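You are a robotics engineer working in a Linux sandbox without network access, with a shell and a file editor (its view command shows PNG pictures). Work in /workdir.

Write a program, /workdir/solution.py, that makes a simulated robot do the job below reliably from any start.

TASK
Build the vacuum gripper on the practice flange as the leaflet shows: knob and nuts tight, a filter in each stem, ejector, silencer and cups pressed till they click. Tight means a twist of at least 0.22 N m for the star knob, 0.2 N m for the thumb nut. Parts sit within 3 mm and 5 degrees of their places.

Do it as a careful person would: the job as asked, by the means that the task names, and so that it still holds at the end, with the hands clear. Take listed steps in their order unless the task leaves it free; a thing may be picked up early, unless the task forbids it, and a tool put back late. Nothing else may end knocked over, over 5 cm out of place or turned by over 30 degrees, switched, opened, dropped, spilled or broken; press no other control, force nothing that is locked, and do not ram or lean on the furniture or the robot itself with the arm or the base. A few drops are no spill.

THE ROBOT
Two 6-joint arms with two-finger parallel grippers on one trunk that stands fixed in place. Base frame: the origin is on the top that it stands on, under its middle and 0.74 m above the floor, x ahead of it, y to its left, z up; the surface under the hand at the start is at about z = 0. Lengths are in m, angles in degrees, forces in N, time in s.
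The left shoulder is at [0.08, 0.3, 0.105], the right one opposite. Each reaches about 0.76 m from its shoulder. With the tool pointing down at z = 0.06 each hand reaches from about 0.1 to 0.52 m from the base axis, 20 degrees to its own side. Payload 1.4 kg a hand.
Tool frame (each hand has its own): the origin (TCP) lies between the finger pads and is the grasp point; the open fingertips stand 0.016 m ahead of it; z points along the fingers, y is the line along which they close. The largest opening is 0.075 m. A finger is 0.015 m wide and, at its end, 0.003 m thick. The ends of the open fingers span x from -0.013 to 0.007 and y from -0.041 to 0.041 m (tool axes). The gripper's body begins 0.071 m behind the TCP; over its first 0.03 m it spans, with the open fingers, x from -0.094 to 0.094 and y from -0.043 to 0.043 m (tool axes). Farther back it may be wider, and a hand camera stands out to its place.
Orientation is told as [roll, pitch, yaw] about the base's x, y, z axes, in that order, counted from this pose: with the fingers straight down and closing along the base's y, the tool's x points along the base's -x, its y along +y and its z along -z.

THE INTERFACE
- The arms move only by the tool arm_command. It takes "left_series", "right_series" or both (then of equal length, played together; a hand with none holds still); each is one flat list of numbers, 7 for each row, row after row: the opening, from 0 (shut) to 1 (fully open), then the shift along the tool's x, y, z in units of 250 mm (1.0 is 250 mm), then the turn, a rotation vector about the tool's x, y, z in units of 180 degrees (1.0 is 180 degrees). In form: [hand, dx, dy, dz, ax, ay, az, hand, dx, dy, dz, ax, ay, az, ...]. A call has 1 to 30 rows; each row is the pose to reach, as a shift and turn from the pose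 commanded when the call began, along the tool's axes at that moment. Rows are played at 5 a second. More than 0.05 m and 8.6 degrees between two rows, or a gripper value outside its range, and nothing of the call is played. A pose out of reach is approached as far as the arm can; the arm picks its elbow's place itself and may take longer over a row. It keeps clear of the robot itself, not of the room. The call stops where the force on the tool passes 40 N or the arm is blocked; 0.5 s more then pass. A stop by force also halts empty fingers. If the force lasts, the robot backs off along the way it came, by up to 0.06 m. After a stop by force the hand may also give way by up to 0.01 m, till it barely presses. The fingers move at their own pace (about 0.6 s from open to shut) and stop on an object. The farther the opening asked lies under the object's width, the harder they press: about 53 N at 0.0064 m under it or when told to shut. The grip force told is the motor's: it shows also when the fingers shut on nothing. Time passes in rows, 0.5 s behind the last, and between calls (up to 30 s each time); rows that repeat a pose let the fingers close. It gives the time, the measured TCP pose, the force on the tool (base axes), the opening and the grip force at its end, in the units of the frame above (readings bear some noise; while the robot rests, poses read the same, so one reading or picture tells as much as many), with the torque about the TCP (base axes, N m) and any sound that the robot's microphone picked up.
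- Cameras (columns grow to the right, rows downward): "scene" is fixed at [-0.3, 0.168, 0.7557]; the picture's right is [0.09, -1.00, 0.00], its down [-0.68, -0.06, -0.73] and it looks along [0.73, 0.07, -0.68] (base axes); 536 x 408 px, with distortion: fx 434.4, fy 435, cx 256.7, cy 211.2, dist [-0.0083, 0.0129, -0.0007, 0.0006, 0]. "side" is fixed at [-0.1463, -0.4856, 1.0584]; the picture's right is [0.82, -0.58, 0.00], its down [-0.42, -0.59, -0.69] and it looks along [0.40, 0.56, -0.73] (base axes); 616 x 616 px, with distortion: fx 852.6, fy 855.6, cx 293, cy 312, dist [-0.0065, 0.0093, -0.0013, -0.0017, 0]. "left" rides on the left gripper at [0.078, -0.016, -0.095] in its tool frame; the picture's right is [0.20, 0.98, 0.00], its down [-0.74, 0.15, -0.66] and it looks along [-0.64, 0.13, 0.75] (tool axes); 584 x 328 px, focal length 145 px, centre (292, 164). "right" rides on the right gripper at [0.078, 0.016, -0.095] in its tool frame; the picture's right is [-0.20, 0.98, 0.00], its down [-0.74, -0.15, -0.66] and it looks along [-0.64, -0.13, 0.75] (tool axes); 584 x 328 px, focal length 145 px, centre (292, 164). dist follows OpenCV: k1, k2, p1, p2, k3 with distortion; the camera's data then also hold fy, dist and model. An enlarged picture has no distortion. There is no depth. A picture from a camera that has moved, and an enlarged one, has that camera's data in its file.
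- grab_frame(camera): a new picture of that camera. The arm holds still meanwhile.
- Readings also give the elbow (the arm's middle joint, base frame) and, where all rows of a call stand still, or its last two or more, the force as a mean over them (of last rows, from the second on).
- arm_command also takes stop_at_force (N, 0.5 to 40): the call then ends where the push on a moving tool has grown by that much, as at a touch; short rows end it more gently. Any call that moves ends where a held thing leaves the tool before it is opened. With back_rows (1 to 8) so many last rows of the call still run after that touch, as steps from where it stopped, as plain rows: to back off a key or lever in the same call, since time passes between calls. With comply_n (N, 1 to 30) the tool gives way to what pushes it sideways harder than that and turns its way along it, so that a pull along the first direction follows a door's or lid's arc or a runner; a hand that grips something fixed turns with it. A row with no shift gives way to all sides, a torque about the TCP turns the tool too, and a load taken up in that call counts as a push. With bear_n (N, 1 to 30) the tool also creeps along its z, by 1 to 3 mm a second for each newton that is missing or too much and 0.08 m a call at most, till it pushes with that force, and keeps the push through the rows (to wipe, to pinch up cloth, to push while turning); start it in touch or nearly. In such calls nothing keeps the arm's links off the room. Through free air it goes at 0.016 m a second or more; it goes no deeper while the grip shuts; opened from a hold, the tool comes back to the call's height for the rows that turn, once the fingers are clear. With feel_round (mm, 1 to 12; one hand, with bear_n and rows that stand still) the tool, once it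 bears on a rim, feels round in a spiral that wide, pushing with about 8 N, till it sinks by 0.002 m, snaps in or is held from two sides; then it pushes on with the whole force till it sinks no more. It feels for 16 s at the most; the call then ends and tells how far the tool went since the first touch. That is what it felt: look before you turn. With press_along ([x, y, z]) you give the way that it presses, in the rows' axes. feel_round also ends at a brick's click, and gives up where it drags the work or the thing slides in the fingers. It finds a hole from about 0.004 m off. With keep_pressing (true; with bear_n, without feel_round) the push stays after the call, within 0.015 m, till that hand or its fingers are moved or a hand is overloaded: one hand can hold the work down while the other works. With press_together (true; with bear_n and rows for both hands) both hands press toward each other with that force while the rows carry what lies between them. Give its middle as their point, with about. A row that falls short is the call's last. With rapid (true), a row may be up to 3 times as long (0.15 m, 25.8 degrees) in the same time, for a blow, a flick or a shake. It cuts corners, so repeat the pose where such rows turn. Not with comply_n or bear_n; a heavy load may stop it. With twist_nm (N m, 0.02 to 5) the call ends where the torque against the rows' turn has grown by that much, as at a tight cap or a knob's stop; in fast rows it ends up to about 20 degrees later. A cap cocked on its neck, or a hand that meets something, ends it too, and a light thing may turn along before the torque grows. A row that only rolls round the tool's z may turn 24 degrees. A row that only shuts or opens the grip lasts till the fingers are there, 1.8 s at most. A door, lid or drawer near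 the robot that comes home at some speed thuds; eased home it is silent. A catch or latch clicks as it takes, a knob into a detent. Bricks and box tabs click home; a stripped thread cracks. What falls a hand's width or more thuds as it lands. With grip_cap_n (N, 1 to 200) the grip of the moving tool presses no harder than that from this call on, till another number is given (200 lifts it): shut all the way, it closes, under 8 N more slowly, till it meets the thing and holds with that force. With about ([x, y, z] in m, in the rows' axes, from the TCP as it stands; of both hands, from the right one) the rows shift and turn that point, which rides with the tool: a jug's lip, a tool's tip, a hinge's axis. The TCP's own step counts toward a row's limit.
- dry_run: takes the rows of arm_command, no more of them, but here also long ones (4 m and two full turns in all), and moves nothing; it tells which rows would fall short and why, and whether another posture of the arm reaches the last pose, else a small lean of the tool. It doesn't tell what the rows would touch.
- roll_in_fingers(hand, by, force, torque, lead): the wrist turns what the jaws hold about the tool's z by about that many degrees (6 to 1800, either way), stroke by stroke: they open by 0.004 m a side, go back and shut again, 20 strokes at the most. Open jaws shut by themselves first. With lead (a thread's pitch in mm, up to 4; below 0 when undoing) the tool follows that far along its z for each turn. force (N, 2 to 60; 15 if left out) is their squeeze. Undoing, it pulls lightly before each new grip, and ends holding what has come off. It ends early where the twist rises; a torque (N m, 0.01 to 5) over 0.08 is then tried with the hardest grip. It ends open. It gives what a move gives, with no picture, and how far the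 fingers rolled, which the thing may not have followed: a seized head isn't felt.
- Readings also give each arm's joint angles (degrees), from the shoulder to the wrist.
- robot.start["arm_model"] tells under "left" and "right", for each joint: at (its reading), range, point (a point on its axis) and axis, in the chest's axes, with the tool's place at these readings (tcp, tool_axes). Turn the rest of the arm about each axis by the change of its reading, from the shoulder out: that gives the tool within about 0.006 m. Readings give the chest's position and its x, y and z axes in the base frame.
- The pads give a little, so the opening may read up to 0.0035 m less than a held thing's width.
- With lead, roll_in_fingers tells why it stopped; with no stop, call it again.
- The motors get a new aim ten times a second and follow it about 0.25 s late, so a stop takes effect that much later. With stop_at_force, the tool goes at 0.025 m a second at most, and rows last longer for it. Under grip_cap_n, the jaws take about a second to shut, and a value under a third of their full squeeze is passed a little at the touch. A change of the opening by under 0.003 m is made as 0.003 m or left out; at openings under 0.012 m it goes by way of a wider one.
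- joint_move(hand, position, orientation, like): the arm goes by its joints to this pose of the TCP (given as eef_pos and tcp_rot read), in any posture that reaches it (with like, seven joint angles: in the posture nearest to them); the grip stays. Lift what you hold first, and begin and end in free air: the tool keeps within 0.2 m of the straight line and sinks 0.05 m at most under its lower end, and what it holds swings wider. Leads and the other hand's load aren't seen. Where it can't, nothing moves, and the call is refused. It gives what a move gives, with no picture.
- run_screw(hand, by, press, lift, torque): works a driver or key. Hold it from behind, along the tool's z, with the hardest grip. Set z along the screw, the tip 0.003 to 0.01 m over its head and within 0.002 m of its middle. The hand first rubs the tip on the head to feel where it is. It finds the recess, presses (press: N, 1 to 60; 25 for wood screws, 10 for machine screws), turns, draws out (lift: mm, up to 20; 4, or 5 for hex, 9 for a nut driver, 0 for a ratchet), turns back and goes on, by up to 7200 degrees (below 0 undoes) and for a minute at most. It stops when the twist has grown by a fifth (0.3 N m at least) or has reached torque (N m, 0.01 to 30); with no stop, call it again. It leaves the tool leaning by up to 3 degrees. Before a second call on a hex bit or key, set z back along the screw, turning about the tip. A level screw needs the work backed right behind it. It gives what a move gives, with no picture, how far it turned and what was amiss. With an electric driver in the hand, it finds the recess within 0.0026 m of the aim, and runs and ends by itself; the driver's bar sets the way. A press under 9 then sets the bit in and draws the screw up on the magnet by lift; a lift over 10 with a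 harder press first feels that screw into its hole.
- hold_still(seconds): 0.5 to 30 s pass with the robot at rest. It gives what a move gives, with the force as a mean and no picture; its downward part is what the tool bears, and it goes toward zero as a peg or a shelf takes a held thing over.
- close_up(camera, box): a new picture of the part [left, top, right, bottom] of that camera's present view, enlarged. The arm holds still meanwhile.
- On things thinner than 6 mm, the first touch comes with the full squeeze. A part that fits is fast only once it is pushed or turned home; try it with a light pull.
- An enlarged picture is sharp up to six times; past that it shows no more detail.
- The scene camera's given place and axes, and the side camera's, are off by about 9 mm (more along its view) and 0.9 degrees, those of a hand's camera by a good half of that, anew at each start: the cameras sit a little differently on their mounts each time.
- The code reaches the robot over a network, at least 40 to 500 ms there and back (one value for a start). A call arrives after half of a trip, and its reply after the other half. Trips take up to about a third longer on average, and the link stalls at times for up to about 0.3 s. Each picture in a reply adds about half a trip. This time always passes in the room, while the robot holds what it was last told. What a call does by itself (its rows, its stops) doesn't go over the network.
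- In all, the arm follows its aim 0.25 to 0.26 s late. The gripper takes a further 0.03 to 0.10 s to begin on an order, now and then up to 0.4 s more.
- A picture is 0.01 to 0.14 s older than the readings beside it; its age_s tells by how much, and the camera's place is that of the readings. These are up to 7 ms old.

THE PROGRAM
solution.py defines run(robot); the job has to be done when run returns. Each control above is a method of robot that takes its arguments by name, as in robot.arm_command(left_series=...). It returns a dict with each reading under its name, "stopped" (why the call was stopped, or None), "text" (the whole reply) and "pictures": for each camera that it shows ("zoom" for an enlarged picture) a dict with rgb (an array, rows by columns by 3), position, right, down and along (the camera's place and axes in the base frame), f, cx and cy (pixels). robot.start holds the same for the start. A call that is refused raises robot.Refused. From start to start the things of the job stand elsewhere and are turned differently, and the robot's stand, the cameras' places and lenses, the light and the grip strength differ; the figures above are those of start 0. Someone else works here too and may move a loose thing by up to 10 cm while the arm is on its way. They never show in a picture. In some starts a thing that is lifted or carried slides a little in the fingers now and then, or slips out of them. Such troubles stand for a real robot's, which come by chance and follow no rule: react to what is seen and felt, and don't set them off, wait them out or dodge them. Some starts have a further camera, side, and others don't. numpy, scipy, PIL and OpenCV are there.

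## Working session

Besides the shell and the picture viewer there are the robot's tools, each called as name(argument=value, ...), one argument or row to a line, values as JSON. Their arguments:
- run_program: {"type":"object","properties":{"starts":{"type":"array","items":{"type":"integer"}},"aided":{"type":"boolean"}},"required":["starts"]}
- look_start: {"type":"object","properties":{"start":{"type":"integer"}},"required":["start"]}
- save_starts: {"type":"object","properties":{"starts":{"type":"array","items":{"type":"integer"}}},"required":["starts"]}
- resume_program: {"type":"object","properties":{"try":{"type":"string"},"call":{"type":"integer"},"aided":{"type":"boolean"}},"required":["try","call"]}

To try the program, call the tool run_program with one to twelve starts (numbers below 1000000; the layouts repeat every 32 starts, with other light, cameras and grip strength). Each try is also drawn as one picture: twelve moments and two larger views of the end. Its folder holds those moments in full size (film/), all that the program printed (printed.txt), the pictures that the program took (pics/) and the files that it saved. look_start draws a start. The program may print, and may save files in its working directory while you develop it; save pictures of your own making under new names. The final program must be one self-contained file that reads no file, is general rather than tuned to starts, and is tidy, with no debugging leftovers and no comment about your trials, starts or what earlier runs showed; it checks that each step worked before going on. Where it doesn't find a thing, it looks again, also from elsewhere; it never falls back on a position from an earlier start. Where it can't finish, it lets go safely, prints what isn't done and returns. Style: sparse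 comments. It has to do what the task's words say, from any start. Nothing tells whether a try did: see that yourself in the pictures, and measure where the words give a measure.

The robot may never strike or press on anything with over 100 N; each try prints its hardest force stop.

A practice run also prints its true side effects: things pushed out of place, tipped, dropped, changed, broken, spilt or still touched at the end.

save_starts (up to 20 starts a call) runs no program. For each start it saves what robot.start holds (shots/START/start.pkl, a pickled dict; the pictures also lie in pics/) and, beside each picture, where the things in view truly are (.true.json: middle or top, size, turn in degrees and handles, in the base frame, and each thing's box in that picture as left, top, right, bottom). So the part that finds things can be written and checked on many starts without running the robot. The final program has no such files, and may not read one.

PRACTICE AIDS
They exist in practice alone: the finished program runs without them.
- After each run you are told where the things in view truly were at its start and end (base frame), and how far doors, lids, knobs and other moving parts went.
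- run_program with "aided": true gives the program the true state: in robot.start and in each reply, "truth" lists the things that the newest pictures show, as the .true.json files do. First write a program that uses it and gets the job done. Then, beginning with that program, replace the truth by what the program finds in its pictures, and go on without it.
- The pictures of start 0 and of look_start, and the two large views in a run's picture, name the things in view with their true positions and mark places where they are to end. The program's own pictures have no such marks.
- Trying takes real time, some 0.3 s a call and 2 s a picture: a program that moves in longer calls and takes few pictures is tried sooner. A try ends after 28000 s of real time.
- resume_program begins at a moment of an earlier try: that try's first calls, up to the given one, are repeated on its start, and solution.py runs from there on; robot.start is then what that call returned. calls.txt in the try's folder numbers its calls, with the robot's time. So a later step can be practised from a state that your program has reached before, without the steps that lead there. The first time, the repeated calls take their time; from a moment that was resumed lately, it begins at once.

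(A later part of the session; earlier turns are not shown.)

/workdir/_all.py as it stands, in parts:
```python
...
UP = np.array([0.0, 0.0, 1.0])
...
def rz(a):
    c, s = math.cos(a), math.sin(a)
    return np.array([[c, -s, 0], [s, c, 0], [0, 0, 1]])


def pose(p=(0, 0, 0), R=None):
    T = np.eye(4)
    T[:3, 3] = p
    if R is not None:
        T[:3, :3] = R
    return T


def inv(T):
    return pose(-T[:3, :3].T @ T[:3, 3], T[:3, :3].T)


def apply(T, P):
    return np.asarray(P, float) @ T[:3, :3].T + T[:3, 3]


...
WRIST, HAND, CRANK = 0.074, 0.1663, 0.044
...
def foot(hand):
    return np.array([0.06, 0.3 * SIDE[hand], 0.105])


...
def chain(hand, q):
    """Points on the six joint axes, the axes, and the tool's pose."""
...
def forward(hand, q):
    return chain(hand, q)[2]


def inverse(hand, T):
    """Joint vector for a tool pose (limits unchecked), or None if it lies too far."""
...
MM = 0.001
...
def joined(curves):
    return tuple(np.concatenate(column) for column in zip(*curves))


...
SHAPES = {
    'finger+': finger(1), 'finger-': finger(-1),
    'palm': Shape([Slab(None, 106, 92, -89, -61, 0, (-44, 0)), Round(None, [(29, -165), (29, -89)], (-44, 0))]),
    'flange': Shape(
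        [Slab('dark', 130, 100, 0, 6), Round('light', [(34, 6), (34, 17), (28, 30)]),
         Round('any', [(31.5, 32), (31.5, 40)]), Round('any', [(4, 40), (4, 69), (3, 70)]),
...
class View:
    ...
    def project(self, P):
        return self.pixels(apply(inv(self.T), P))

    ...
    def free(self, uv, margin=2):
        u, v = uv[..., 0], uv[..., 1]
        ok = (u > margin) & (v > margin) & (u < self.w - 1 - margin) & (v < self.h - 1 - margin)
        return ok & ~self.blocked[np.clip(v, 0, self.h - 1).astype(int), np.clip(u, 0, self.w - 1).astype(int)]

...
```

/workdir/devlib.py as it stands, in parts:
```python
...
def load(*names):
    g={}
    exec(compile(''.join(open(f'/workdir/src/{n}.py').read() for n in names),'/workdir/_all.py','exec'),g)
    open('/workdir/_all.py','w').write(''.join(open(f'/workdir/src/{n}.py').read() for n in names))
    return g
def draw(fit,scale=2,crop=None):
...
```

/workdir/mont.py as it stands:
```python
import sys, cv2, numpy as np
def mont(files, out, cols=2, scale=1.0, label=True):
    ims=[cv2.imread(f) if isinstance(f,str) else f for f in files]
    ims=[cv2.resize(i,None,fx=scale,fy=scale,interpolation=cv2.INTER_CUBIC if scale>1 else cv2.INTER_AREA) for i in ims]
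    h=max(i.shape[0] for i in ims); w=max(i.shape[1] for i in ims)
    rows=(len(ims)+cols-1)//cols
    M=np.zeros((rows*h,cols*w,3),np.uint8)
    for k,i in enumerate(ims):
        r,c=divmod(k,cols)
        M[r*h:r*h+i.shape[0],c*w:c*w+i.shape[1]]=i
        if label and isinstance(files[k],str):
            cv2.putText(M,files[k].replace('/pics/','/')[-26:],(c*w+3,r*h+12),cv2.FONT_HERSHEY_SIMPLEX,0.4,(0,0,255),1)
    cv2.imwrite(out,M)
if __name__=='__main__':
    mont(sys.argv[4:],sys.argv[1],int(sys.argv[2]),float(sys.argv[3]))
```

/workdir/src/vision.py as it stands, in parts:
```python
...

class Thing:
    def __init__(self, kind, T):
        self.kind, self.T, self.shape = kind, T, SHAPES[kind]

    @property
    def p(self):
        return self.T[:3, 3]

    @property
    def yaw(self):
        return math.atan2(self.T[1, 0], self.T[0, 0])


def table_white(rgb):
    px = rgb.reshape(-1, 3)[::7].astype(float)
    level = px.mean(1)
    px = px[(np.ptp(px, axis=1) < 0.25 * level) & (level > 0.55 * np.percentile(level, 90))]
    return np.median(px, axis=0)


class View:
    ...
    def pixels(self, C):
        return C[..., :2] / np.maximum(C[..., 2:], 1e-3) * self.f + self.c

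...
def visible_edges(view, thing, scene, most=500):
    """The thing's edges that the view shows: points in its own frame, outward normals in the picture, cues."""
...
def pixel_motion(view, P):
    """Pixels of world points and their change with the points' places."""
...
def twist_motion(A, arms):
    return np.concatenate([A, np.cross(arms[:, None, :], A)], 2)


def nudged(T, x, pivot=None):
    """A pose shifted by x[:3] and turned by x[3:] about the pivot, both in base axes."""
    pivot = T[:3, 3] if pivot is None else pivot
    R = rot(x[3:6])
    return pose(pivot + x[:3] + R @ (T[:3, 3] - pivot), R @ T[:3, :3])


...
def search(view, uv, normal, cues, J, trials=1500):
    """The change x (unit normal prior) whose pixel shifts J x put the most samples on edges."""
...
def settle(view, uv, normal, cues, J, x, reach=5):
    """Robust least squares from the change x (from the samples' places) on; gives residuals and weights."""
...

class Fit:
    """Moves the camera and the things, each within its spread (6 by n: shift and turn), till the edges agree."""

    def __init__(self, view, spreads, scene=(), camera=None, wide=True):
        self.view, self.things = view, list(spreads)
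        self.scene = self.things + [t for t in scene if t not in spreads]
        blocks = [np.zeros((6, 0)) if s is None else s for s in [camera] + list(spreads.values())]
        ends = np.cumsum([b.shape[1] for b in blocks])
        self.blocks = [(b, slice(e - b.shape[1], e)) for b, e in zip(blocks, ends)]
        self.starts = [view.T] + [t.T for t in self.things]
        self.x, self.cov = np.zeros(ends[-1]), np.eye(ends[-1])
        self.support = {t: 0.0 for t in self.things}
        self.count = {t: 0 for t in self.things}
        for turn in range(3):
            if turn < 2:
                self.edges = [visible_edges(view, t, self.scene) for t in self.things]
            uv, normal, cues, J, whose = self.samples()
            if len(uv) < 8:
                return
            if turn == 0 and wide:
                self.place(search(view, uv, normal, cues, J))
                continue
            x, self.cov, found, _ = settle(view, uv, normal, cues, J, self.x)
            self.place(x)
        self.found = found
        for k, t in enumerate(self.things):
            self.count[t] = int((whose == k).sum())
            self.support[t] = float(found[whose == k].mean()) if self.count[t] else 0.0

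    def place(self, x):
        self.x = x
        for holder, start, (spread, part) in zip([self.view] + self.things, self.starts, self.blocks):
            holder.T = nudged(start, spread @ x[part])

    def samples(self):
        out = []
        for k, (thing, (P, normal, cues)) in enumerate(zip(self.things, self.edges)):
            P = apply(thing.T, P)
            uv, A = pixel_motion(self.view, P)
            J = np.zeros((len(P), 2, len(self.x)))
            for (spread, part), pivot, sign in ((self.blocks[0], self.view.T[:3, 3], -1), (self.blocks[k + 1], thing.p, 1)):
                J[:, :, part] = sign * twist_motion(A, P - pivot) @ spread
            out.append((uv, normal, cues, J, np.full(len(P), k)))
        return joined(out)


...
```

View /workdir/v/a.png

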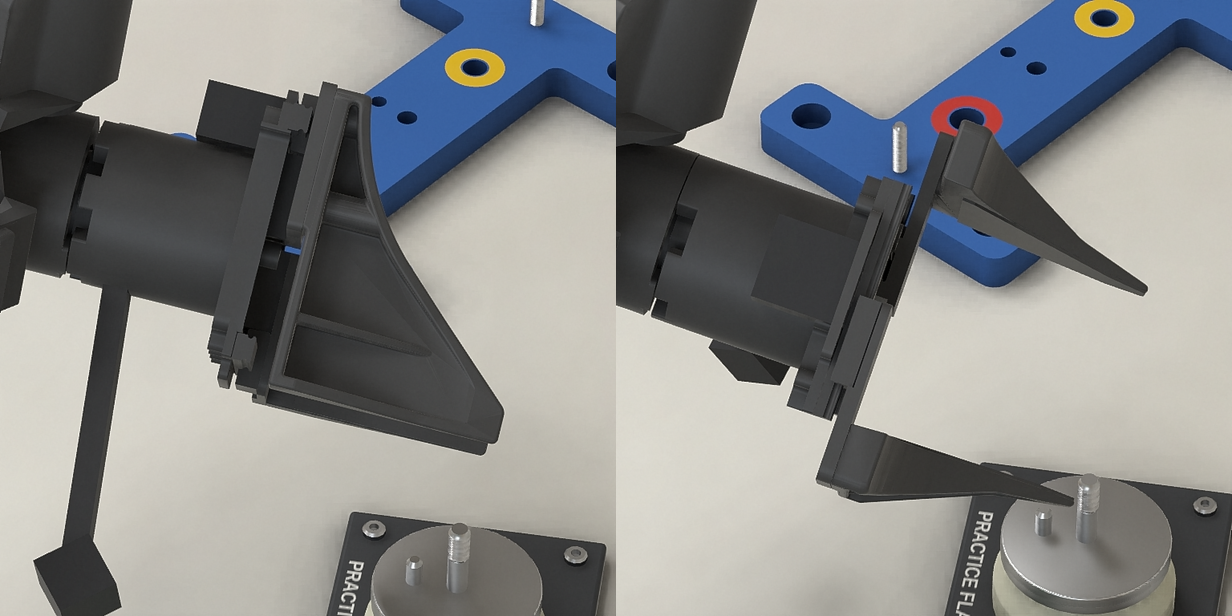

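```bash
cd /workdir; mkdir -p old; cp src/*.py old/; python3 - <<'E'
s=open('src/vision.py').read()
a=s.index('class Thing:'); b=s.index('def table_white')
s=s[:a]+'''class Body:
    """A shape at a pose."""

    def __init__(self, kind, T):
        self.kind, self.T, self.shape = kind, T, SHAPES[kind]


'''+s[b:]
a=s.index('class Fit:')
s=s[:a]+'''class Fit:
    """Moves bodies by spread @ x (six rows each: shift and turn; x is unit normal) till their edges meet the picture's."""

    def __init__(self, view, bodies, spread, others=(), wide=True):
        self.view, self.bodies, self.scene = view, bodies, list(bodies) + list(others)
        self.spreads = spread.reshape(len(bodies), 6, -1)
        self.starts = [b.T for b in bodies]
        self.x, self.cov = np.zeros(spread.shape[1]), np.eye(spread.shape[1])
        self.support, self.count = np.zeros(len(bodies)), np.zeros(len(bodies), int)
        for turn in range(3):
            if turn < 2:
                self.edges = [visible_edges(view, b, self.scene) for b in bodies]
            uv, normal, cues, J, whose = self.samples()
            if len(uv) < 8:
                return
            if turn == 0 and wide:
                self.place(search(view, uv, normal, cues, J))
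                continue
            x, self.cov, self.found = settle(view, uv, normal, cues, J, self.x)[:3]
            self.place(x)
        self.count = np.bincount(whose, minlength=len(bodies))
        self.support = np.bincount(whose, self.found, len(bodies)) / np.maximum(self.count, 1)

    def place(self, x):
        self.x = x
        for body, start, spread in zip(self.bodies, self.starts, self.spreads):
            body.T = nudged(start, spread @ x)

    def samples(self):
        out = []
        for k, (body, spread, (P, normal, cues)) in enumerate(zip(self.bodies, self.spreads, self.edges)):
            P = apply(body.T, P)
            uv, A = pixel_motion(self.view, P)
            out.append((uv, normal, cues, twist_motion(A, P - body.T[:3, 3]) @ spread, np.full(len(P), k)))
        return joined(out)


def spread(xy=0.0, z=0.0, tilt=0.0, yaw=0.0):
    """Spread of a pose, from mm and degrees."""
    return np.diag([xy * MM, xy * MM, z * MM, *np.radians([tilt, tilt, yaw])])
'''
open('src/vision.py','w').write(s)
E
cat > src/world.py <<'E'


# ---------------------------------------------------------------- one Kalman filter over arms, cameras and things

class Node:
    """A pose, local to a parent's; its six error terms are a shift and a turn in the parent's axes."""
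    size = 6

    def __init__(self, local, parent=None):
        self.local, self.parent = local, parent

    @property
    def T(self):
        return self.local if self.parent is None else self.parent.T @ self.local

    @property
    def p(self):
        return self.T[:3, 3]

    def motion(self, n, at):
        """Shift (of the point at) and turn of this node for each term of the state."""
        J = np.zeros((6, n)) if self.parent is None else self.parent.motion(n, at)
        R = np.eye(3) if self.parent is None else self.parent.T[:3, :3]
        J[:, self.terms] = np.hstack([np.vstack([R, 0 * R]), turns(R.T, at - self.p)])
        return J

    def correct(self, x):
        self.local = nudged(self.local, x)


def turns(axes, arms):
    return np.hstack([np.cross(axes, arms), axes]).T


class Thing(Node):
    def __init__(self, kind, local, parent=None):
        super().__init__(local, parent)
        self.kind, self.shape = kind, SHAPES[kind]

    def body(self):
        return Body(self.kind, self.T)


class Camera(Node):
    def __init__(self, name, picture, parent=None):
        self.name, self.lens = name, View(picture)
        super().__init__(self.lens.T if parent is None else inv(parent.read) @ self.lens.T, parent)

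    def box(self, points, most):
        """The part of the picture that holds the points, enlarged so many times at most."""
        lens = self.lens
        size = np.array([lens.w, lens.h])
        uv = np.clip(lens.pixels(apply(inv(self.T), points)), 0, size)
        extent = size * np.clip((np.ptp(uv, axis=0) / size).max(), 1 / most, 1)
        corner = np.clip((uv.min(0) + uv.max(0) - extent) / 2, 0, size - extent)
        return [int(round(v)) for v in (*corner, *(corner + extent))]


MID = np.radians([0, 45, 80, 45, 0, 0])
WOBBLE = np.diag(spread(0.8, 0.8, 0.2, 0.2))


class Tool(Node):
    """The true tool pose. Terms: base shift and turn, joint offsets, gains and sags, and a wobble that fades as it moves."""
    size = 30
    prior = np.concatenate([np.diag(spread(12, 10, 0.6, 0.6)), np.radians([1.2, 1.5, 2, 2.5, 2, 2]), np.full(6, 0.008),
                            np.radians([0, 1, 1, 1, 0.5, 0]), WOBBLE])

    def __init__(self, hand):
        super().__init__(None)
        self.hand, self.values = hand, np.zeros(self.size)

    def joint_terms(self, q):
        points, axes, T = chain(self.hand, q)
        centres = np.vstack([points[2:5], apply(T, [-CRANK, 0, -0.1])])
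        masses = np.array([[0, 0, 0, 0], [1, 0.8, 0.4, 0.7], [0, 1.4, 0.7, 1.2], [0, 0, 2.4, 4.2], [0, 0, 0, 10], [0, 0, 0, 0]])
        sag = [np.cross(UP, m @ (centres - point)) @ axis for m, point, axis in zip(masses, points, axes)]
        return np.hstack([np.eye(6), np.diag(q - MID), np.diag(sag)])

    def true_joints(self, q):
        return q + self.joint_terms(q) @ self.values[6:24]

    def model(self, q):
        T = forward(self.hand, self.true_joints(q))
        return nudged(nudged(T, self.values[:6], foot(self.hand)), self.values[24:])

    def set_reading(self, read, q):
        self.read, self.q = read, q
        self.local = self.model(q) @ inv(forward(self.hand, q)) @ read

    def joints_for(self, T):
        """The joint readings at which the tool truly has this pose, or None."""
        read = self.read @ inv(self.local) @ T
        for start in (read, nudged(read, np.r_[0.1 * (foot(self.hand) - read[:3, 3]), 0, 0, 0])):
            q = inverse(self.hand, start)
            for _ in range(3):
                if q is not None:
                    q = inverse(self.hand, forward(self.hand, q) @ inv(self.model(q)) @ T)
            if q is not None:
                return q
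        return None

    def motion(self, n, at):
        points, axes, _ = chain(self.hand, self.true_joints(self.q))
        points = points + self.values[:3]
        shifts = np.eye(6)[:, :3]
        J = np.zeros((6, n))
        J[:, self.terms] = np.hstack([shifts, turns(np.eye(3), at - foot(self.hand)), turns(axes, at - points) @ self.joint_terms(self.q),
                                      shifts, turns(np.eye(3), at - self.p)])
        return J

    def correct(self, x):
        self.values = self.values + x
        self.set_reading(self.read, self.q)


class Belief:
    def __init__(self):
        self.nodes, self.P = [], np.zeros((0, 0))

    def add(self, node, spread):
        n = len(self.P)
        node.terms = slice(n, n + node.size)
        self.nodes.append(node)
        self.P = np.pad(self.P, (0, node.size))
        self.loosen(node, spread)
        return node

    def loosen(self, node, spread):
        self.P[node.terms, node.terms] += spread @ spread.T

    def attach(self, node, parent, local, spread):
        node.parent, node.local = parent, local
        self.P[node.terms], self.P[:, node.terms] = 0, 0
        self.loosen(node, spread)

    def moved(self, tool, read, q):
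        way = np.abs(q - tool.q) @ [0.45, 0.45, 0.35, 0.2, 0.15, 0.08]
        keep = math.exp(-way / 0.25 - 0.03 * min(1.0, way / 0.002))
        wobble = slice(tool.terms.stop - 6, tool.terms.stop)
        self.P[wobble] *= keep
        self.P[:, wobble] *= keep
        self.P[wobble, wobble] += np.diag((1 - keep ** 2) * WOBBLE ** 2)
        tool.values[-6:] *= keep
        tool.set_reading(read, q)

    def relative(self, node, other):
        n = len(self.P)
        return node.motion(n, node.p) - other.motion(n, node.p)

    def doubt(self, node, other):
        """How far, at one sigma, a node's place may be off as seen from another."""
        J = self.relative(node, other)[:3]
        return math.sqrt(np.linalg.eigvalsh(J @ self.P @ J.T)[-1])

    def fit(self, view, things, others):
        """Fits things to a view within the present doubt; the result can then be accepted."""
        camera = view.camera
        view.T = camera.T
        J = np.vstack([self.relative(t, camera) for t in things])
        C = J @ self.P @ J.T
        for k, thing in enumerate(things):
            sight = np.r_[thing.p - camera.p, 0, 0, 0]
            floor = spread(0.08, 0.08, 0.1, 0.05)
            C[6 * k:6 * k + 6, 6 * k:6 * k + 6] += floor @ floor + np.outer(sight, sight) * 0.002 ** 2
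        root = np.linalg.cholesky(C)
        fit = Fit(view, [t.body() for t in things], root, others)
        fit.gain = np.linalg.solve(root, J @ self.P).T
        return fit

    def accept(self, fit):
        x = fit.gain @ fit.x
        self.P = self.P - fit.gain @ (np.eye(len(fit.x)) - fit.cov) @ fit.gain.T
        for node in self.nodes:
            node.correct(x[node.terms])
E
cat > t.py <<'E'
from devlib import *
L=pickle.load(open('runs/005_start0/log.pkl','rb'))+pickle.load(open('runs/006_start0/log.pkl','rb'))+pickle.load(open('runs/007_start0/log.pkl','rb'))
for i,l in enumerate(L): print(i,l['tag'],l['cam'],l['box'] and np.round(l['box']),np.round(l['T'][:3,3],3),np.round(np.degrees(l['q'])),l['width'])
print(L[0]['pic'].keys(),{k:v for k,v in L[1]['pic'].items() if k!='rgb'})
E
python3 t.py
```

```text
0 wide left None [0.36 0.3  0.15] [-0.  2. 96. 67.  0. -0.] 0.0749
1 z2 left [146  40 438 204] [0.36 0.3  0.15] [-0.  2. 96. 67.  0. -0.] 0.0749
2 side side None [0.36 0.3  0.15] [-0.  2. 96. 67.  0. -0.] 0.0749
3 wide left None [0.302 0.201 0.151] [-22.  -2. 100.  72.  -0.   0.] 0.0749
4 z2 left [146  40 438 204] [0.302 0.201 0.151] [-22.  -2. 100.  72.  -0.   0.] 0.0749
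5 side side None [0.302 0.201 0.151] [-22.  -2. 100.  72.  -0.   0.] 0.0749
6 wide left None [0.249 0.099 0.15 ] [-47.   2.  96.  72.   0.  -0.] 0.0749
7 z2 left [146  40 438 204] [0.249 0.099 0.15 ] [-47.   2.  96.  72.   0.  -0.] 0.0749
8 side side None [0.249 0.099 0.15 ] [-47.   2.  96.  72.   0.  -0.] 0.0749
9 wide left None [0.33  0.1   0.131] [-36.  19.  80.  76.   0.   0.] 0.0749
10 z2 left [146  40 438 204] [0.33  0.1   0.131] [-36.  19.  80.  76.   0.   0.] 0.0749
11 side side None [0.33  0.1   0.131] [-36.  19.  80.  76.   0.   0.] 0.0749
12 wide left None [0.35  0.081 0.129] [-32.  18.  82.  70.  -1.  40.] 0.0749
13 z2 left [146  40 438 204] [0.35  0.081 0.129] [-32.  18.  82.  70.  -1.  40.] 0.0749
14 side side None [0.35  0.081 0.129] [-32.  18.  82.  70.  -1.  40.] 0.0749
15 wide left None [0.35  0.08  0.131] [-30.  12.  92.  67.  -1.  82.] 0.0749
16 z2 left [146  40 438 204] [0.35  0.08  0.131] [-30.  12.  92.  67.  -1.  82.] 0.0749
17 side side None [0.35  0.08  0.131] [-30.  12.  92.  67.  -1.  82.] 0.0749
18 wide left None [0.349 0.081 0.13 ] [-37.  21.  78.  72.  -0.   0.] 0.0749
19 z2 left [146  40 438 204] [0.349 0.081 0.13 ] [-37.  21.  78.  72.  -0.   0.] 0.0749
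20 side side None [0.349 0.081 0.13 ] [-37.  21.  78.  72.  -0.   0.] 0.0749
21 wide left None [0.35  0.08  0.129] [-42.  18.  82.  70.   1. -40.] 0.0749
22 z2 left [146  40 438 204] [0.35  0.08  0.129] [-42.  18.  82.  70.   1. -40.] 0.0749
23 side side None [0.35  0.08  0.129] [-42.  18.  82.  70.   1. -40.] 0.0749
24 wide left None [0.35  0.079 0.13 ] [-45.  11.  92.  67.   1. -83.] 0.0749
25 z2 left [146  40 438 204] [0.35  0.079 0.13 ] [-45.  11.  92.  67.   1. -83.] 0.0749
26 side side None [0.35  0.079 0.13 ] [-45.  11.  92.  67.   1. -83.] 0.0749
27 wide left None [0.349 0.2   0.151] [-26. -13. 114.  49.   4. -39.] 0.0749
28 z2 left [146  40 438 204] [0.349 0.2   0.151] [-26. -13. 114.  49.   4. -39.] 0.0749
29 side side None [0.349 0.2   0.151] [-26. -13. 114.  49.   4. -39.] 0.0749
30 wide left None [0.35  0.201 0.15 ] [-19. -10. 111.  49.   0.   0.] 0.0749
31 z2 left [146  40 438 204] [0.35  0.201 0.15 ] [-19. -10. 111.  49.   0.   0.] 0.0749
32 side side None [0.35  0.201 0.15 ] [-19. -10. 111.  49.   0.   0.] 0.0749
33 wide left None [0.351 0.199 0.252] [-19.  -4.  82.  73.  -0.   0.] 0.0749
34 z2 left [146  40 438 204] [0.351 0.199 0.252] [-19.  -4.  82.  73.  -0.   0.] 0.0749
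35 side side None [0.351 0.199 0.252] [-19.  -4.  82.  73.  -0.   0.] 0.0749
36 wide left None [0.25 0.2  0.25] [-28. -23.  95.  78.   0.   0.] 0.0749
37 z2 left [146  40 438 204] [0.25 0.2  0.25] [-28. -23.  95.  78.   0.   0.] 0.0749
38 side side None [0.25 0.2  0.25] [-28. -23.  95.  78.   0.   0.] 0.0749
39 wide left None [0.201 0.2   0.15 ] [-36. -12. 110.  82.   0.   0.] 0.0749
40 z2 left [146  40 438 204] [0.201 0.2   0.15 ] [-36. -12. 110.  82.   0.   0.] 0.0749
41 side side None [0.201 0.2   0.15 ] [-36. -12. 110.  82.   0.   0.] 0.0749
42 wide left None [0.199 0.201 0.089] [-35.   2. 115.  78.   0.   0.] 0.0749
43 z2 left [146  40 438 204] [0.199 0.201 0.089] [-35.   2. 115.  78.   0.   0.] 0.0749
44 side side None [0.199 0.201 0.089] [-35.   2. 115.  78.   0.   0.] 0.0749
45 wide left None [0.2   0.1   0.089] [-50.  16.  99.  81.   1.  40.] 0.0749
46 z2 left [146  40 438 204] [0.2   0.1   0.089] [-50.  16.  99.  81.   1.  40.] 0.0749
47 side side None [0.2   0.1   0.089] [-50.  16.  99.  81.   1.  40.] 0.0749
48 wide left None [0.349 0.251 0.12 ] [-10.  15.  89.  76.   0.  -0.] 0.0749
49 z2 left [146  40 438 204] [0.349 0.251 0.12 ] [-10.  15.  89.  76.   0.  -0.] 0.0749
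50 side side None [0.349 0.251 0.12 ] [-10.  15.  89.  76.   0.  -0.] 0.0749
51 wide left None [0.451 0.35  0.12 ] [ 7. 28. 70. 72. -0.  0.] 0.0749
52 z2 left [146  40 438 204] [0.451 0.35  0.12 ] [ 7. 28. 70. 72. -0.  0.] 0.0749
53 side side None [0.451 0.35  0.12 ] [ 7. 28. 70. 72. -0.  0.] 0.0749
54 wide left None [0.45 0.35 0.12] [13. 23. 78. 69. -1. 55.] 0.0749
55 z2 left [146  40 438 204] [0.45 0.35 0.12] [13. 23. 78. 69. -1. 55.] 0.0749
56 side side None [0.45 0.35 0.12] [13. 23. 78. 69. -1. 55.] 0.0749
57 wide left None [0.45  0.35  0.121] [ 7. 28. 70. 72.  0. -0.] 0.0749
58 z2 left [146  40 438 204] [0.45  0.35  0.121] [ 7. 28. 70. 72.  0. -0.] 0.0749
59 side side None [0.45  0.35  0.121] [ 7. 28. 70. 72.  0. -0.] 0.0749
60 wide left None [0.45  0.348 0.12 ] [  1.  23.  78.  69.   1. -54.] 0.0749
61 z2 left [146  40 438 204] [0.45  0.348 0.12 ] [  1.  23.  78.  69.   1. -54.] 0.0749
62 side side None [0.45  0.348 0.12 ] [  1.  23.  78.  69.   1. -54.] 0.0749
63 wide left None [0.551 0.452 0.1  ] [17. 37. 64. 49.  1.  0.] 0.0749
64 z2 left [146  40 438 204] [0.551 0.452 0.1  ] [17. 37. 64. 49.  1.  0.] 0.0749
65 side side None [0.551 0.452 0.1  ] [17. 37. 64. 49.  1.  0.] 0.0749
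66 wide left None [0.599 0.502 0.096] [20. 44. 56. 40. -0. -0.] 0.0749
67 z2 left [146  40 438 204] [0.599 0.502 0.096] [20. 44. 56. 40. -0. -0.] 0.0749
68 side side None [0.599 0.502 0.096] [20. 44. 56. 40. -0. -0.] 0.0749
69 wide left None [0.66  0.418 0.101] [11. 50. 48. 37.  0. -0.] 0.0749
70 z2 left [146  40 438 204] [0.66  0.418 0.101] [11. 50. 48. 37.  0. -0.] 0.0749
71 side side None [0.66  0.418 0.101] [11. 50. 48. 37.  0. -0.] 0.0749
72 wide left None [0.701 0.399 0.1  ] [ 9. 51. 51. 23. -0.  0.] 0.0749
73 z2 left [146  40 438 204] [0.701 0.399 0.1  ] [ 9. 51. 51. 23. -0.  0.] 0.0749
74 side side None [0.701 0.399 0.1  ] [ 9. 51. 51. 23. -0.  0.] 0.0749
75 wide left None [0.6   0.399 0.149] [10. 37. 56. 47.  0.  0.] 0.0749
76 z2 left [146  40 438 204] [0.6   0.399 0.149] [10. 37. 56. 47.  0.  0.] 0.0749
77 side side None [0.6   0.399 0.149] [10. 37. 56. 47.  0.  0.] 0.0749
78 wide left None [0.36  0.299 0.151] [-0.  2. 96. 67. -0.  0.] 0.0749
79 z2 left [146  40 438 204] [0.36  0.299 0.151] [-0.  2. 96. 67. -0.  0.] 0.0749
80 side side None [0.36  0.299 0.151] [-0.  2. 96. 67. -0.  0.] 0.0749
81 wide left None [0.36  0.302 0.15 ] [ 0.  2. 96. 67.  0. -0.] 0.0749
82 wide left None [0.251 0.452 0.13 ] [ 38.   3. 100.  77.  -0.  -0.] 0.0749
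83 flange side [271. 269. 374. 371.] [0.251 0.452 0.13 ] [ 38.   3. 100.  77.  -0.  -0.] 0.0749
84 frame side [249. 142. 386. 279.] [0.251 0.452 0.13 ] [ 38.   3. 100.  77.  -0.  -0.] 0.0749
85 keep side [368. 156. 471. 259.] [0.251 0.452 0.13 ] [ 38.   3. 100.  77.  -0.  -0.] 0.0749
86 tray1 side [333. 344. 436. 446.] [0.251 0.452 0.13 ] [ 38.   3. 100.  77.  -0.  -0.] 0.0749
87 tray2 side [344. 425. 446. 527.] [0.251 0.452 0.13 ] [ 38.   3. 100.  77.  -0.  -0.] 0.0749
88 cup side [238. 397. 341. 499.] [0.251 0.452 0.13 ] [ 38.   3. 100.  77.  -0.  -0.] 0.0749
89 knob side [154. 357. 256. 459.] [0.251 0.452 0.13 ] [ 38.   3. 100.  77.  -0.  -0.] 0.0749
90 flange scene [199. 187. 288. 255.] [0.251 0.452 0.13 ] [ 38.   3. 100.  77.  -0.  -0.] 0.0749
91 frame scene [104. 130. 223. 221.] [0.251 0.452 0.13 ] [ 38.   3. 100.  77.  -0.  -0.] 0.0749
92 keep scene [166. 110. 255. 178.] [0.251 0.452 0.13 ] [ 38.   3. 100.  77.  -0.  -0.] 0.0749
93 tray1 scene [274. 196. 364. 264.] [0.251 0.452 0.13 ] [ 38.   3. 100.  77.  -0.  -0.] 0.0749
94 tray2 scene [330. 225. 419. 293.] [0.251 0.452 0.13 ] [ 38.   3. 100.  77.  -0.  -0.] 0.0749
95 cup scene [270. 257. 359. 325.] [0.251 0.452 0.13 ] [ 38.   3. 100.  77.  -0.  -0.] 0.0749
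96 knob scene [200. 279. 289. 347.] [0.251 0.452 0.13 ] [ 38.   3. 100.  77.  -0.  -0.] 0.0749
97 wide left None [0.3   0.3   0.101] [ -0.   3. 107.  70.   0.   0.] 0.0749
98 knob left [215.   0. 332.  66.] [0.3   0.3   0.101] [ -0.   3. 107.  70.   0.   0.] 0.0749
99 cup left [166.  92. 312. 174.] [0.3   0.3   0.101] [ -0.   3. 107.  70.   0.   0.] 0.0749
100 wide left None [0.211 0.26  0.06 ] [-15. -15. 132.  62.   0.  -0.] 0.0749
101 knob left [238. 101. 355. 166.] [0.211 0.26  0.06 ] [-15. -15. 132.  62.   0.  -0.] 0.0749
102 nut left [182.  73. 299. 139.] [0.211 0.26  0.06 ] [-15. -15. 132.  62.   0.  -0.] 0.0749
103 wide left None [0.333 0.232 0.07 ] [-14.  -6. 123.  43.  -0.  -0.] 0.0749
104 cup left [198.  64. 392. 173.] [0.333 0.232 0.07 ] [-14.  -6. 123.  43.  -0.  -0.] 0.0749
105 wide left None [0.46  0.269 0.1  ] [-4. 30. 71. 69. -0.  0.] 0.0749
106 flange left [181.  38. 414. 169.] [0.46  0.269 0.1  ] [-4. 30. 71. 69. -0.  0.] 0.0749
107 wide left None [0.499 0.27  0.099] [-4. 29. 74. 57.  0.  0.] 0.0749
108 flange left [163.   0. 455. 164.] [0.499 0.27  0.099] [-4. 29. 74. 57.  0.  0.] 0.0749
109 wide left None [0.446 0.271 0.101] [ 1. 14. 95. 51. -2. 44.] 0.0749
110 flange left [194.  51. 428. 182.] [0.446 0.271 0.101] [ 1. 14. 95. 51. -2. 44.] 0.0749
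111 wide left None [0.445 0.27  0.099] [-10.  14.  97.  50.   2. -44.] 0.0749
112 flange left [163.  44. 397. 175.] [0.445 0.27  0.099] [-10.  14.  97.  50.   2. -44.] 0.0749
113 wide left None [0.441 0.2   0.12 ] [-15.  18.  85.  57.  -0.   0.] 0.0749
114 wide left None [0.411 0.06  0.09 ] [-34.  30.  73.  62.  -0.  -0.] 0.0749
115 tray left [147.  20. 439. 184.] [0.411 0.06  0.09 ] [-34.  30.  73.  62.  -0.  -0.] 0.0749
116 tray left [196.  83. 342. 165.] [0.411 0.06  0.09 ] [-34.  30.  73.  62.  -0.  -0.] 0.0749
117 wide left None [ 0.351 -0.041  0.09 ] [-50.  31.  73.  56.   0.  -0.] 0.0749
118 tray left [215.  60. 361. 142.] [ 0.351 -0.041  0.09 ] [-50.  31.  73.  56.   0.  -0.] 0.0749
119 wide left None [0.441 0.199 0.119] [-15.  18.  85.  57.   0.   0.] 0.0749
120 wide left None [0.579 0.5   0.094] [21. 45. 54. 47. -0. -0.] 0.0749
121 frame left [148.  28. 440. 192.] [0.579 0.5   0.094] [21. 45. 54. 47. -0. -0.] 0.0749
122 wide left None [0.7   0.42  0.101] [11. 52. 50. 23.  0.  0.] 0.0749
123 keep left [181.  34. 376. 143.] [0.7   0.42  0.101] [11. 52. 50. 23.  0.  0.] 0.0749
124 wide left None [0.36  0.399 0.149] [18.  5. 93. 67.  0.  0.] 0.0749
125 fingers left [195 100 390 210] [0.36  0.399 0.149] [18.  5. 93. 67.  0.  0.] 0.0749
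126 fingers left [195 100 390 210] [0.36  0.399 0.149] [18.  5. 93. 67.  0.  0.] 0.0382
127 fingers left [195 100 390 210] [0.36  0.399 0.149] [18.  5. 93. 67.  0.  0.] 0.0
128 wide left None [0.36  0.399 0.149] [18.  5. 93. 67.  0.  0.] 0.0
129 grip side [154. 142. 308. 296.] [0.36  0.399 0.15 ] [18.  6. 92. 67. -0.  0.] 0.0
130 grip side [154. 142. 308. 296.] [0.36  0.4   0.149] [24.  3. 96. 66. -1. 40.] 0.0
131 grip side [154. 142. 308. 296.] [0.36  0.399 0.15 ] [ 12.   3.  96.  66.   2. -39.] 0.0
132 grip side [154. 141. 308. 295.] [0.36 0.4  0.15] [18.  6. 92. 67.  0.  0.] 0.0749
133 grip side [155. 141. 309. 295.] [0.362 0.399 0.15 ] [24.  3. 96. 66. -2. 40.] 0.0749
134 grip side [154. 141. 308. 295.] [0.36  0.399 0.15 ] [ 12.   3.  96.  66.   2. -39.] 0.0749
135 xz side [228. 188. 365. 325.] [0.421 0.249 0.162] [ 17.  -5. 141. -31. -61.  31.] 0.0749
136 xz side [227. 190. 364. 327.] [0.42  0.249 0.159] [ 18.  -5. 142. -31. -61.  31.] 0.0
137 yz side [225. 199. 362. 336.] [0.421 0.251 0.161] [ 12. -18. 147. -19. -58. -62.] 0.0745
138 yz side [225. 200. 362. 337.] [0.42  0.251 0.16 ] [ 12. -18. 147. -19. -58. -62.] 0.0
139 fingers left [195 100 390 210] [0.299 0.45  0.12 ] [32. 12. 93. 75.  0.  0.] 0.0749
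140 wide left None [0.299 0.45  0.12 ] [32. 12. 93. 75.  0.  0.] 0.0749
141 fingers left [195 100 390 210] [0.299 0.449 0.12 ] [32. 12. 93. 75.  0.  0.] 0.0562
142 wide left None [0.299 0.449 0.12 ] [32. 12. 93. 75.  0.  0.] 0.0562
143 fingers left [195 100 390 210] [0.299 0.449 0.12 ] [32. 12. 93. 75.  0.  0.] 0.0382
144 wide left None [0.299 0.449 0.12 ] [32. 12. 93. 75.  0.  0.] 0.0382
145 fingers left [195 100 390 210] [0.3  0.45 0.12] [32. 12. 93. 75.  0.  0.] 0.0191
146 wide left None [0.3  0.45 0.12] [32. 12. 93. 75.  0.  0.] 0.0191
147 fingers left [195 100 390 210] [0.3   0.449 0.12 ] [32. 12. 93. 75.  0.  0.] 0.0
148 wide left None [0.3   0.449 0.12 ] [32. 12. 93. 75.  0.  0.] 0.0
dict_keys(['position', 'right', 'down', 'along', 'f', 'cx', 'cy', 'age_s', 'rgb']) {'position': array([0.2602, 0.2836, 0.2217]), 'right': array([-0.1933,  0.9798, -0.0503]), 'down': array([0.5434, 0.1495, 0.826 ]), 'along': array([ 0.817 ,  0.1324, -0.5614]), 'f': 290.4, 'cx': 292.0, 'cy': 248.0, 'age_s': 0.021}
```

```bash
cd /workdir; cat > world0.py <<'E'
from devlib import *
globals().update(load('kin','shapes','vision','world'))
def lv(x,y,z,yaw=0): return pose([x,y,z],rz(np.radians(yaw)))
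def world0(B):
    W={}
    def add(n,k,T,parent=None,s=spread(3,0,0,2)): W[n]=B.add(Thing(k,T,parent),s); return W[n]
    add('frame','frame',lv(0.612,0.511,0,-167)); add('flange','flange',lv(0.451,0.260,0,-135))
    add('rest','rest',lv(0.7785,0.4105,0,-47)); add('k1','keeper',lv(0.754,0.437,0.012,-47)); add('k2','keeper',lv(0.803,0.384,0.012,-47))
    add('knob','knob',lv(0.214,0.264,0)); add('nut','nut',lv(0.1735,0.217,0))
    for i,c in enumerate([(0.334,0.231),(0.301,0.128),(0.226,0.064),(0.169,-0.046)]): add(f'cup{i}','cup',lv(*c,0))
    tr=add('tray','tray',lv(0.3885,0.038,0,-120)); s=spread(0.4)
    for i in range(4):
        add(f'stem{i}','stem',lv(-0.096+0.048*i,0.025,0.014),tr,s); add(f'filter{i}','filter',lv(-0.096+0.048*i,-0.025,0.004),tr,s)
    add('sil','silencer',lv(0.096,-0.025,0.014),tr,s); add('ej','ejector',lv(0.096,0.025,0.014),tr,s)
    return W
E
cat > t.py <<'E'
from world0 import *
import time
L=pickle.load(open('runs/005_start0/log.pkl','rb'))+pickle.load(open('runs/006_start0/log.pkl','rb'))+pickle.load(open('runs/007_start0/log.pkl','rb'))
B=Belief(); W=world0(B)
tool=B.add(Tool('left'),np.diag(Tool.prior)); tool.set_reading(L[0]['T'],L[0]['q'])
cam=B.add(Camera('left',L[0]['pic'],tool),spread(3.5,3.5,0.4,0.4))
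fing=[B.add(Thing(k,pose([0,s*0.0375,0]),tool),spread(0.1)) for k,s in(('finger+',1),('finger-',-1))]
palm=Thing('palm',np.eye(4),tool)
ims=[]
for i in [139,141,143]+list(range(0,125)):
    l=L[i]
    if l['cam']!='left': continue
    B.moved(tool,l['T'],l['q'])
    for f,s in zip(fing,(1,-1)): f.local[1,3]=s*l['width']/2
    v=View(l['pic'],cam.lens.white); v.camera=cam; v.T=cam.T
    if i>130: th=fing
    else: th=[t for t in W.values() if v.free(v.project(t.p)) and apply(inv(v.T),t.p)[2]>0.03 and np.linalg.norm(t.p-cam.p)<0.4 and t.kind!='rest']
    if not th: continue
    t0=time.time(); p0=[apply(inv(cam.T),t.p) for t in th]; d0=B.doubt(th[0],cam)
    f=B.fit(v,th,[t.body() for t in list(W.values())+fing+[palm] if t not in th])
    sup=(f.support*f.count).sum()/max(1,f.count.sum())
    if sup>0.45: B.accept(f)
    print(i,l['tag'],len(th),'sup %.2f'%sup,'x2 %.1f'%(f.x@f.x),'doubt %.1f -> %.1f'%(d0*1e3,B.doubt(th[0],cam)*1e3),'innov',np.round(np.median([apply(inv(cam.T),t.p)-p for t,p in zip(th,p0)],axis=0)*1e3,1),'%.2fs'%(time.time()-t0))
    if i in (1,4,49,64,104,106,115,121): ims.append(draw(f,1))
v=tool.values; print(v[:3]*1e3,np.degrees(v[3:12]),v[12:18],np.degrees(v[18:24]))
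print(cam.local[:3,3])
mont(ims,'v/a.png',2)
E
rm -f v/*.png; python3 t.py
```

```text
139 fingers 2 sup 0.86 x2 3.8 doubt 3.6 -> 0.4 innov [-0.7 -1.8 -2.2] 0.09s
141 fingers 2 sup 0.89 x2 1.6 doubt 0.3 -> 0.3 innov [-0.  -0.   0.1] 0.06s
143 fingers 2 sup 0.91 x2 3.4 doubt 0.3 -> 0.3 innov [-0.  -0.   0.1] 0.06s
0 wide 10 sup 0.74 x2 1.4 doubt 29.8 -> 1.5 innov [-4.1 13.9  2.9] 0.19s
1 z2 4 sup 0.89 x2 2.7 doubt 1.5 -> 0.7 innov [ 0.7  0.5 -0.4] 0.09s
3 wide 16 sup 0.79 x2 9.8 doubt 3.1 -> 1.1 innov [-9.   2.2 -1. ] 0.24s
4 z2 15 sup 0.82 x2 1.1 doubt 1.1 -> 0.7 innov [-0.1  0.1  0.1] 0.24s
6 wide 16 sup 0.78 x2 2.8 doubt 2.1 -> 0.8 innov [-0.6  1.8  0.5] 0.24s
7 z2 16 sup 0.85 x2 1.0 doubt 0.8 -> 0.7 innov [-0.   0.1 -0. ] 0.24s
9 wide 16 sup 0.83 x2 3.5 doubt 2.1 -> 0.6 innov [ 1.2  0.8 -0.7] 0.24s
10 z2 14 sup 0.87 x2 1.9 doubt 0.6 -> 0.4 innov [ 0.1  0.2 -0.2] 0.21s
12 wide 15 sup 0.77 x2 2.2 doubt 1.4 -> 0.6 innov [-0.7 -0.1  0.3] 0.22s
13 z2 13 sup 0.79 x2 2.9 doubt 0.6 -> 0.4 innov [ 0.1  0.2 -0.2] 0.19s
15 wide 15 sup 0.82 x2 1.6 doubt 1.4 -> 0.6 innov [-0.5  0.7 -0.1] 0.22s
16 z2 11 sup 0.85 x2 5.5 doubt 0.6 -> 0.4 innov [-0.1  0.3 -0.3] 0.15s
18 wide 14 sup 0.81 x2 3.2 doubt 1.4 -> 0.5 innov [-1.6 -0.2 -0.5] 0.26s
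19 z2 13 sup 0.82 x2 2.6 doubt 0.5 -> 0.4 innov [-0.2 -0.1 -0.1] 0.19s
21 wide 14 sup 0.74 x2 0.7 doubt 0.9 -> 0.5 innov [ 0.3 -0.3 -0.1] 0.18s
22 z2 14 sup 0.84 x2 2.2 doubt 0.5 -> 0.4 innov [ 0.1  0.2 -0.4] 0.18s
24 wide 16 sup 0.76 x2 0.7 doubt 1.4 -> 0.8 innov [-0.4  0.   0.1] 0.21s
25 z2 14 sup 0.85 x2 4.0 doubt 0.4 -> 0.3 innov [ 0.2 -0.1 -0.4] 0.18s
27 wide 16 sup 0.82 x2 4.8 doubt 2.1 -> 0.6 innov [ 1.4 -1.3 -0.3] 0.23s
28 z2 14 sup 0.81 x2 1.2 doubt 0.6 -> 0.4 innov [ 0.1  0.1 -0.2] 0.21s
30 wide 14 sup 0.74 x2 0.4 doubt 1.0 -> 0.5 innov [-0.1  0.2 -0.2] 0.27s
31 z2 11 sup 0.82 x2 1.4 doubt 0.5 -> 0.4 innov [-0.   0.3 -0.2] 0.20s
33 wide 11 sup 0.70 x2 3.7 doubt 2.6 -> 0.7 innov [-1.7  2.1  2.7] 0.22s
34 z2 9 sup 0.74 x2 0.8 doubt 0.7 -> 0.5 innov [-0.  -0.2  0.2] 0.15s
36 wide 3 sup 0.88 x2 3.1 doubt 1.6 -> 0.7 innov [0.9 0.1 2. ] 0.06s
37 z2 2 sup 1.00 x2 0.3 doubt 0.7 -> 0.6 innov [-0.1 -0.   0.1] 0.04s
39 wide 11 sup 0.87 x2 4.3 doubt 1.7 -> 0.8 innov [ 0.6 -2.4 -0.2] 0.17s
40 z2 11 sup 0.92 x2 9.6 doubt 0.8 -> 0.5 innov [-0.5 -0.   0.2] 0.14s
42 wide 18 sup 0.96 x2 2.8 doubt 1.4 -> 0.8 innov [-0.7 -1.   0.2] 0.26s
43 z2 4 sup 0.86 x2 5.4 doubt 0.7 -> 0.6 innov [ 0.1 -0.2  0.4] 0.05s
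45 wide 17 sup 0.89 x2 4.0 doubt 1.2 -> 0.6 innov [1.1 0.2 0.3] 0.23s
46 z2 5 sup 0.81 x2 2.9 doubt 0.6 -> 0.4 innov [ 0.  -0.3  0.2] 0.08s
48 wide 14 sup 0.79 x2 1.8 doubt 1.2 -> 0.6 innov [ 0.2 -1.6  0.2] 0.21s
49 z2 10 sup 0.91 x2 1.0 doubt 0.6 -> 0.4 innov [ 0.1  0.1 -0.2] 0.15s
51 wide 3 sup 0.82 x2 3.2 doubt 4.7 -> 1.5 innov [0.8 0.5 0.9] 0.11s
52 z2 2 sup 0.81 x2 2.9 doubt 1.5 -> 0.9 innov [-0.2  0.1  0.3] 0.08s
54 wide 2 sup 0.80 x2 3.5 doubt 1.4 -> 0.9 innov [-0.   0.4  0. ] 0.09s
55 z2 1 sup 0.92 x2 3.7 doubt 0.9 -> 0.7 innov [-0.8 -0.3  0.6] 0.06s
57 wide 3 sup 0.82 x2 1.4 doubt 1.3 -> 0.7 innov [-0.7 -0.1  0. ] 0.11s
58 z2 2 sup 0.82 x2 3.1 doubt 0.7 -> 0.6 innov [-0.3  0.   0.2] 0.08s
60 wide 8 sup 0.91 x2 7.4 doubt 1.3 -> 0.6 innov [-0.9  0.   0.7] 0.17s
61 z2 7 sup 0.87 x2 3.5 doubt 0.6 -> 0.5 innov [-0.3 -0.1  0.4] 0.13s
63 wide 3 sup 0.77 x2 3.0 doubt 1.4 -> 0.7 innov [2.4 1.8 2.7] 0.09s
64 z2 3 sup 0.88 x2 1.5 doubt 0.7 -> 0.5 innov [-0.3  0.   0.1] 0.09s
66 wide 3 sup 0.79 x2 2.4 doubt 0.9 -> 0.5 innov [-0.8  0.8 -0.9] 0.08s
67 z2 3 sup 0.82 x2 2.1 doubt 0.5 -> 0.3 innov [-0.2 -0.  -0.3] 0.08s
69 wide 3 sup 0.79 x2 9.5 doubt 0.9 -> 0.5 innov [-2.6  0.5  1. ] 0.08s
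70 z2 3 sup 0.83 x2 5.8 doubt 0.5 -> 0.4 innov [-0.7 -0.2 -0.3] 0.07s
72 wide 2 sup 0.74 x2 4.2 doubt 0.9 -> 0.7 innov [-1.2 -1.  -0.2] 0.05s
73 z2 2 sup 0.84 x2 4.1 doubt 0.7 -> 0.6 innov [-0.4  0.  -0.4] 0.05s
75 wide 3 sup 0.79 x2 5.1 doubt 1.0 -> 0.6 innov [ 2.2 -0.1 -0.4] 0.08s
76 z2 3 sup 0.86 x2 1.6 doubt 0.6 -> 0.5 innov [ 0.3 -0.   0.3] 0.07s
78 wide 11 sup 0.76 x2 0.2 doubt 1.1 -> 0.6 innov [ 0.2 -0.3 -0.2] 0.16s
79 z2 5 sup 0.88 x2 0.8 doubt 0.6 -> 0.4 innov [ 0.1  0.1 -0.1] 0.09s
81 wide 11 sup 0.74 x2 3.7 doubt 0.4 -> 0.4 innov [0.3 0.2 0.6] 0.16s
82 wide 2 sup 0.93 x2 0.9 doubt 1.5 -> 0.7 innov [ 0.5 -0.7 -0.3] 0.06s
97 wide 13 sup 0.75 x2 0.8 doubt 1.1 -> 0.5 innov [ 0.3 -0.7  0.1] 0.20s
98 knob 1 sup 0.71 x2 5.2 doubt 0.7 -> 0.4 innov [-0.1 -0.7  0.7] 0.02s
99 cup 2 sup 0.97 x2 7.2 doubt 0.3 -> 0.3 innov [-0.   0.2 -0.1] 0.03s
100 wide 15 sup 0.86 x2 0.8 doubt 1.4 -> 0.7 innov [ 0.5 -0.2  0.5] 0.23s
101 knob 1 sup 0.72 x2 11.5 doubt 0.5 -> 0.3 innov [ 0.4 -0.2  0.9] 0.02s
102 nut 2 sup 0.51 x2 40.3 doubt 0.3 -> 0.3 innov [-0.5  0.3 -0. ] 0.02s
103 wide 14 sup 0.77 x2 1.8 doubt 1.0 -> 0.5 innov [-0.6  0.6 -0.6] 0.21s
104 cup 3 sup 0.85 x2 7.4 doubt 0.5 -> 0.3 innov [ 0.1  0.1 -0.4] 0.05s
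105 wide 7 sup 0.83 x2 3.9 doubt 1.4 -> 0.5 innov [0.9 0.1 0.2] 0.14s
106 flange 1 sup 0.85 x2 7.4 doubt 0.3 -> 0.2 innov [ 0.2  0.2 -0.4] 0.05s
107 wide 3 sup 0.78 x2 6.2 doubt 0.9 -> 0.4 innov [-0.8 -0.5 -0.6] 0.10s
108 flange 1 sup 0.80 x2 4.0 doubt 0.3 -> 0.2 innov [-0.2  0.1 -0.2] 0.05s
109 wide 1 sup 0.94 x2 3.7 doubt 0.9 -> 0.5 innov [ 0.8  1.3 -0.1] 0.05s
110 flange 1 sup 0.86 x2 3.2 doubt 0.5 -> 0.3 innov [-0.1  0.2 -0.3] 0.05s
111 wide 14 sup 0.79 x2 5.6 doubt 1.4 -> 0.4 innov [-1.6  0.1  0.2] 0.25s
112 flange 3 sup 0.82 x2 4.1 doubt 0.3 -> 0.2 innov [-0.1 -0.2  0. ] 0.06s
113 wide 10 sup 0.78 x2 3.8 doubt 0.9 -> 0.4 innov [1.  0.3 0. ] 0.16s
114 wide 12 sup 0.77 x2 5.2 doubt 1.1 -> 0.4 innov [-1.6 -0.7 -0.5] 0.17s
115 tray 11 sup 0.76 x2 1.8 doubt 0.3 -> 0.2 innov [-0.1  0.  -0.2] 0.13s
116 tray 6 sup 0.75 x2 4.6 doubt 0.2 -> 0.2 innov [-0.   0.2 -0.1] 0.08s
117 wide 11 sup 0.78 x2 1.8 doubt 0.8 -> 0.3 innov [ 0.4  0.8 -0.1] 0.13s
118 tray 6 sup 0.88 x2 12.2 doubt 0.3 -> 0.2 innov [-0.1  0.5 -0.2] 0.07s
119 wide 10 sup 0.76 x2 1.4 doubt 0.9 -> 0.4 innov [ 0.9 -0.1 -0.1] 0.15s
120 wide 3 sup 0.80 x2 4.6 doubt 1.0 -> 0.5 innov [-2.   1.1 -0.4] 0.11s
121 frame 3 sup 0.80 x2 2.7 doubt 0.5 -> 0.3 innov [-0.3 -0.1 -0.4] 0.12s
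122 wide 3 sup 0.78 x2 3.1 doubt 1.0 -> 0.5 innov [-1.2 -0.4  0.3] 0.07s
123 keep 2 sup 0.84 x2 4.6 doubt 0.5 -> 0.3 innov [-0.3  0.2 -0.7] 0.05s
124 wide 3 sup 0.87 x2 0.6 doubt 1.2 -> 0.6 innov [0.1 0.1 0. ] 0.07s
[19.3852  0.909  -5.4333] [ 0.0322 -0.879  -0.1001  0.031   0.2273 -0.1437  4.2801 -0.0626  0.1589] [-0.0012 -0.0011 -0.0006  0.0003 -0.0004 -0.002 ] [0.     0.2549 1.0831 0.1812 0.003  0.    ]
[ 0.0755 -0.0155 -0.0956]
```

```bash
cd /workdir; head -12 runs/007_start0/calls.txt | cut -c1-250; ls runs/007_start0 runs/007_start0/*/ | head -50; python3 -c "
import pickle
st=pickle.load(open('shots/0/start.pkl','rb')); print(st.keys()); print(st['text'])"
```

```text
1 1.4 s arm_command
2 2.8 s joint_move
3 3.7 s arm_command
4 3.8 s close_up
5 5.1 s arm_command
6 5.2 s close_up
7 6.7 s joint_move
8 7.9 s arm_command
9 8.1 s close_up
10 9.4 s arm_command
11 9.5 s close_up
12 11.0 s joint_move
runs/007_start0:
calls.txt
film
film.png
log.pkl
pics
printed.txt
solution.py

runs/007_start0/film/:
00_0s.png
01_0s.png
02_5s.png
03_5s.png
04_5s.png
05_11s.png
06_11s.png
07_17s.png
08_17s.png
09_17s.png
10_19s.png
11_19s.png

runs/007_start0/pics/:
000_left.json
000_left.png
000_right.json
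000_right.png
000_scene.json
000_scene.png
000_side.json
000_side.png
004_zoom.json
004_zoom.png
007_zoom.json
007_zoom.png
010_zoom.json
010_zoom.png
012_zoom.json
012_zoom.png
016_zoom.json
016_zoom.png
017_left.json
017_left.png
019_zoom.json
019_zoom.png
020_left.json
020_left.png
022_zoom.json
022_zoom.png
dict_keys(['stopped', 'text', 'clock', 'left_eef_pos', 'left_tcp_rot', 'left_wrist_force', 'left_wrist_torque', 'left_gripper_width', 'left_gripper_force', 'left_joint angles', 'left_elbow', 'right_eef_pos', 'right_tcp_rot', 'right_wrist_force', 'right_wrist_torque', 'right_gripper_width', 'right_gripper_force', 'right_joint angles', 'right_elbow', 'chest position', 'chest axes', 'pictures', 'arm_model'])
clock: 0.0
left_eef_pos: [0.3977, 0.2965, 0.1008]
left_tcp_rot: [-0.3, 1.2, 0.0]
left_wrist_force: [-1.3, -0.6, 0.6]
left_wrist_torque: [0.01, 0.01, 0.0]
left_gripper_width: 0.0749
left_gripper_force: 0.0
left_joint angles: [0.4, 25.7, 0.0, 78.7, 76.8, 89.7, 0.4]
left_elbow: [0.1939, 0.2988, 0.3434]
right_eef_pos: [0.3874, -0.221, 0.1188]
right_tcp_rot: [-0.2, 2.1, -0.1]
right_wrist_force: [-0.1, 0.2, 0.2]
right_wrist_torque: [-0.02, 0.0, -0.02]
right_gripper_width: 0.0749
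right_gripper_force: 0.2
right_joint angles: [11.9, 26.2, 0.0, 74.0, 81.8, 89.8, 12.0]
right_elbow: [0.194, -0.2719, 0.3419]
chest position: [-0.0002, -0.0001, 0.105]
chest axes: [[1.0, 0.0, 0.0], [0.0, 1.0, 0.0], [0.0, 0.0, 1.0]]
```

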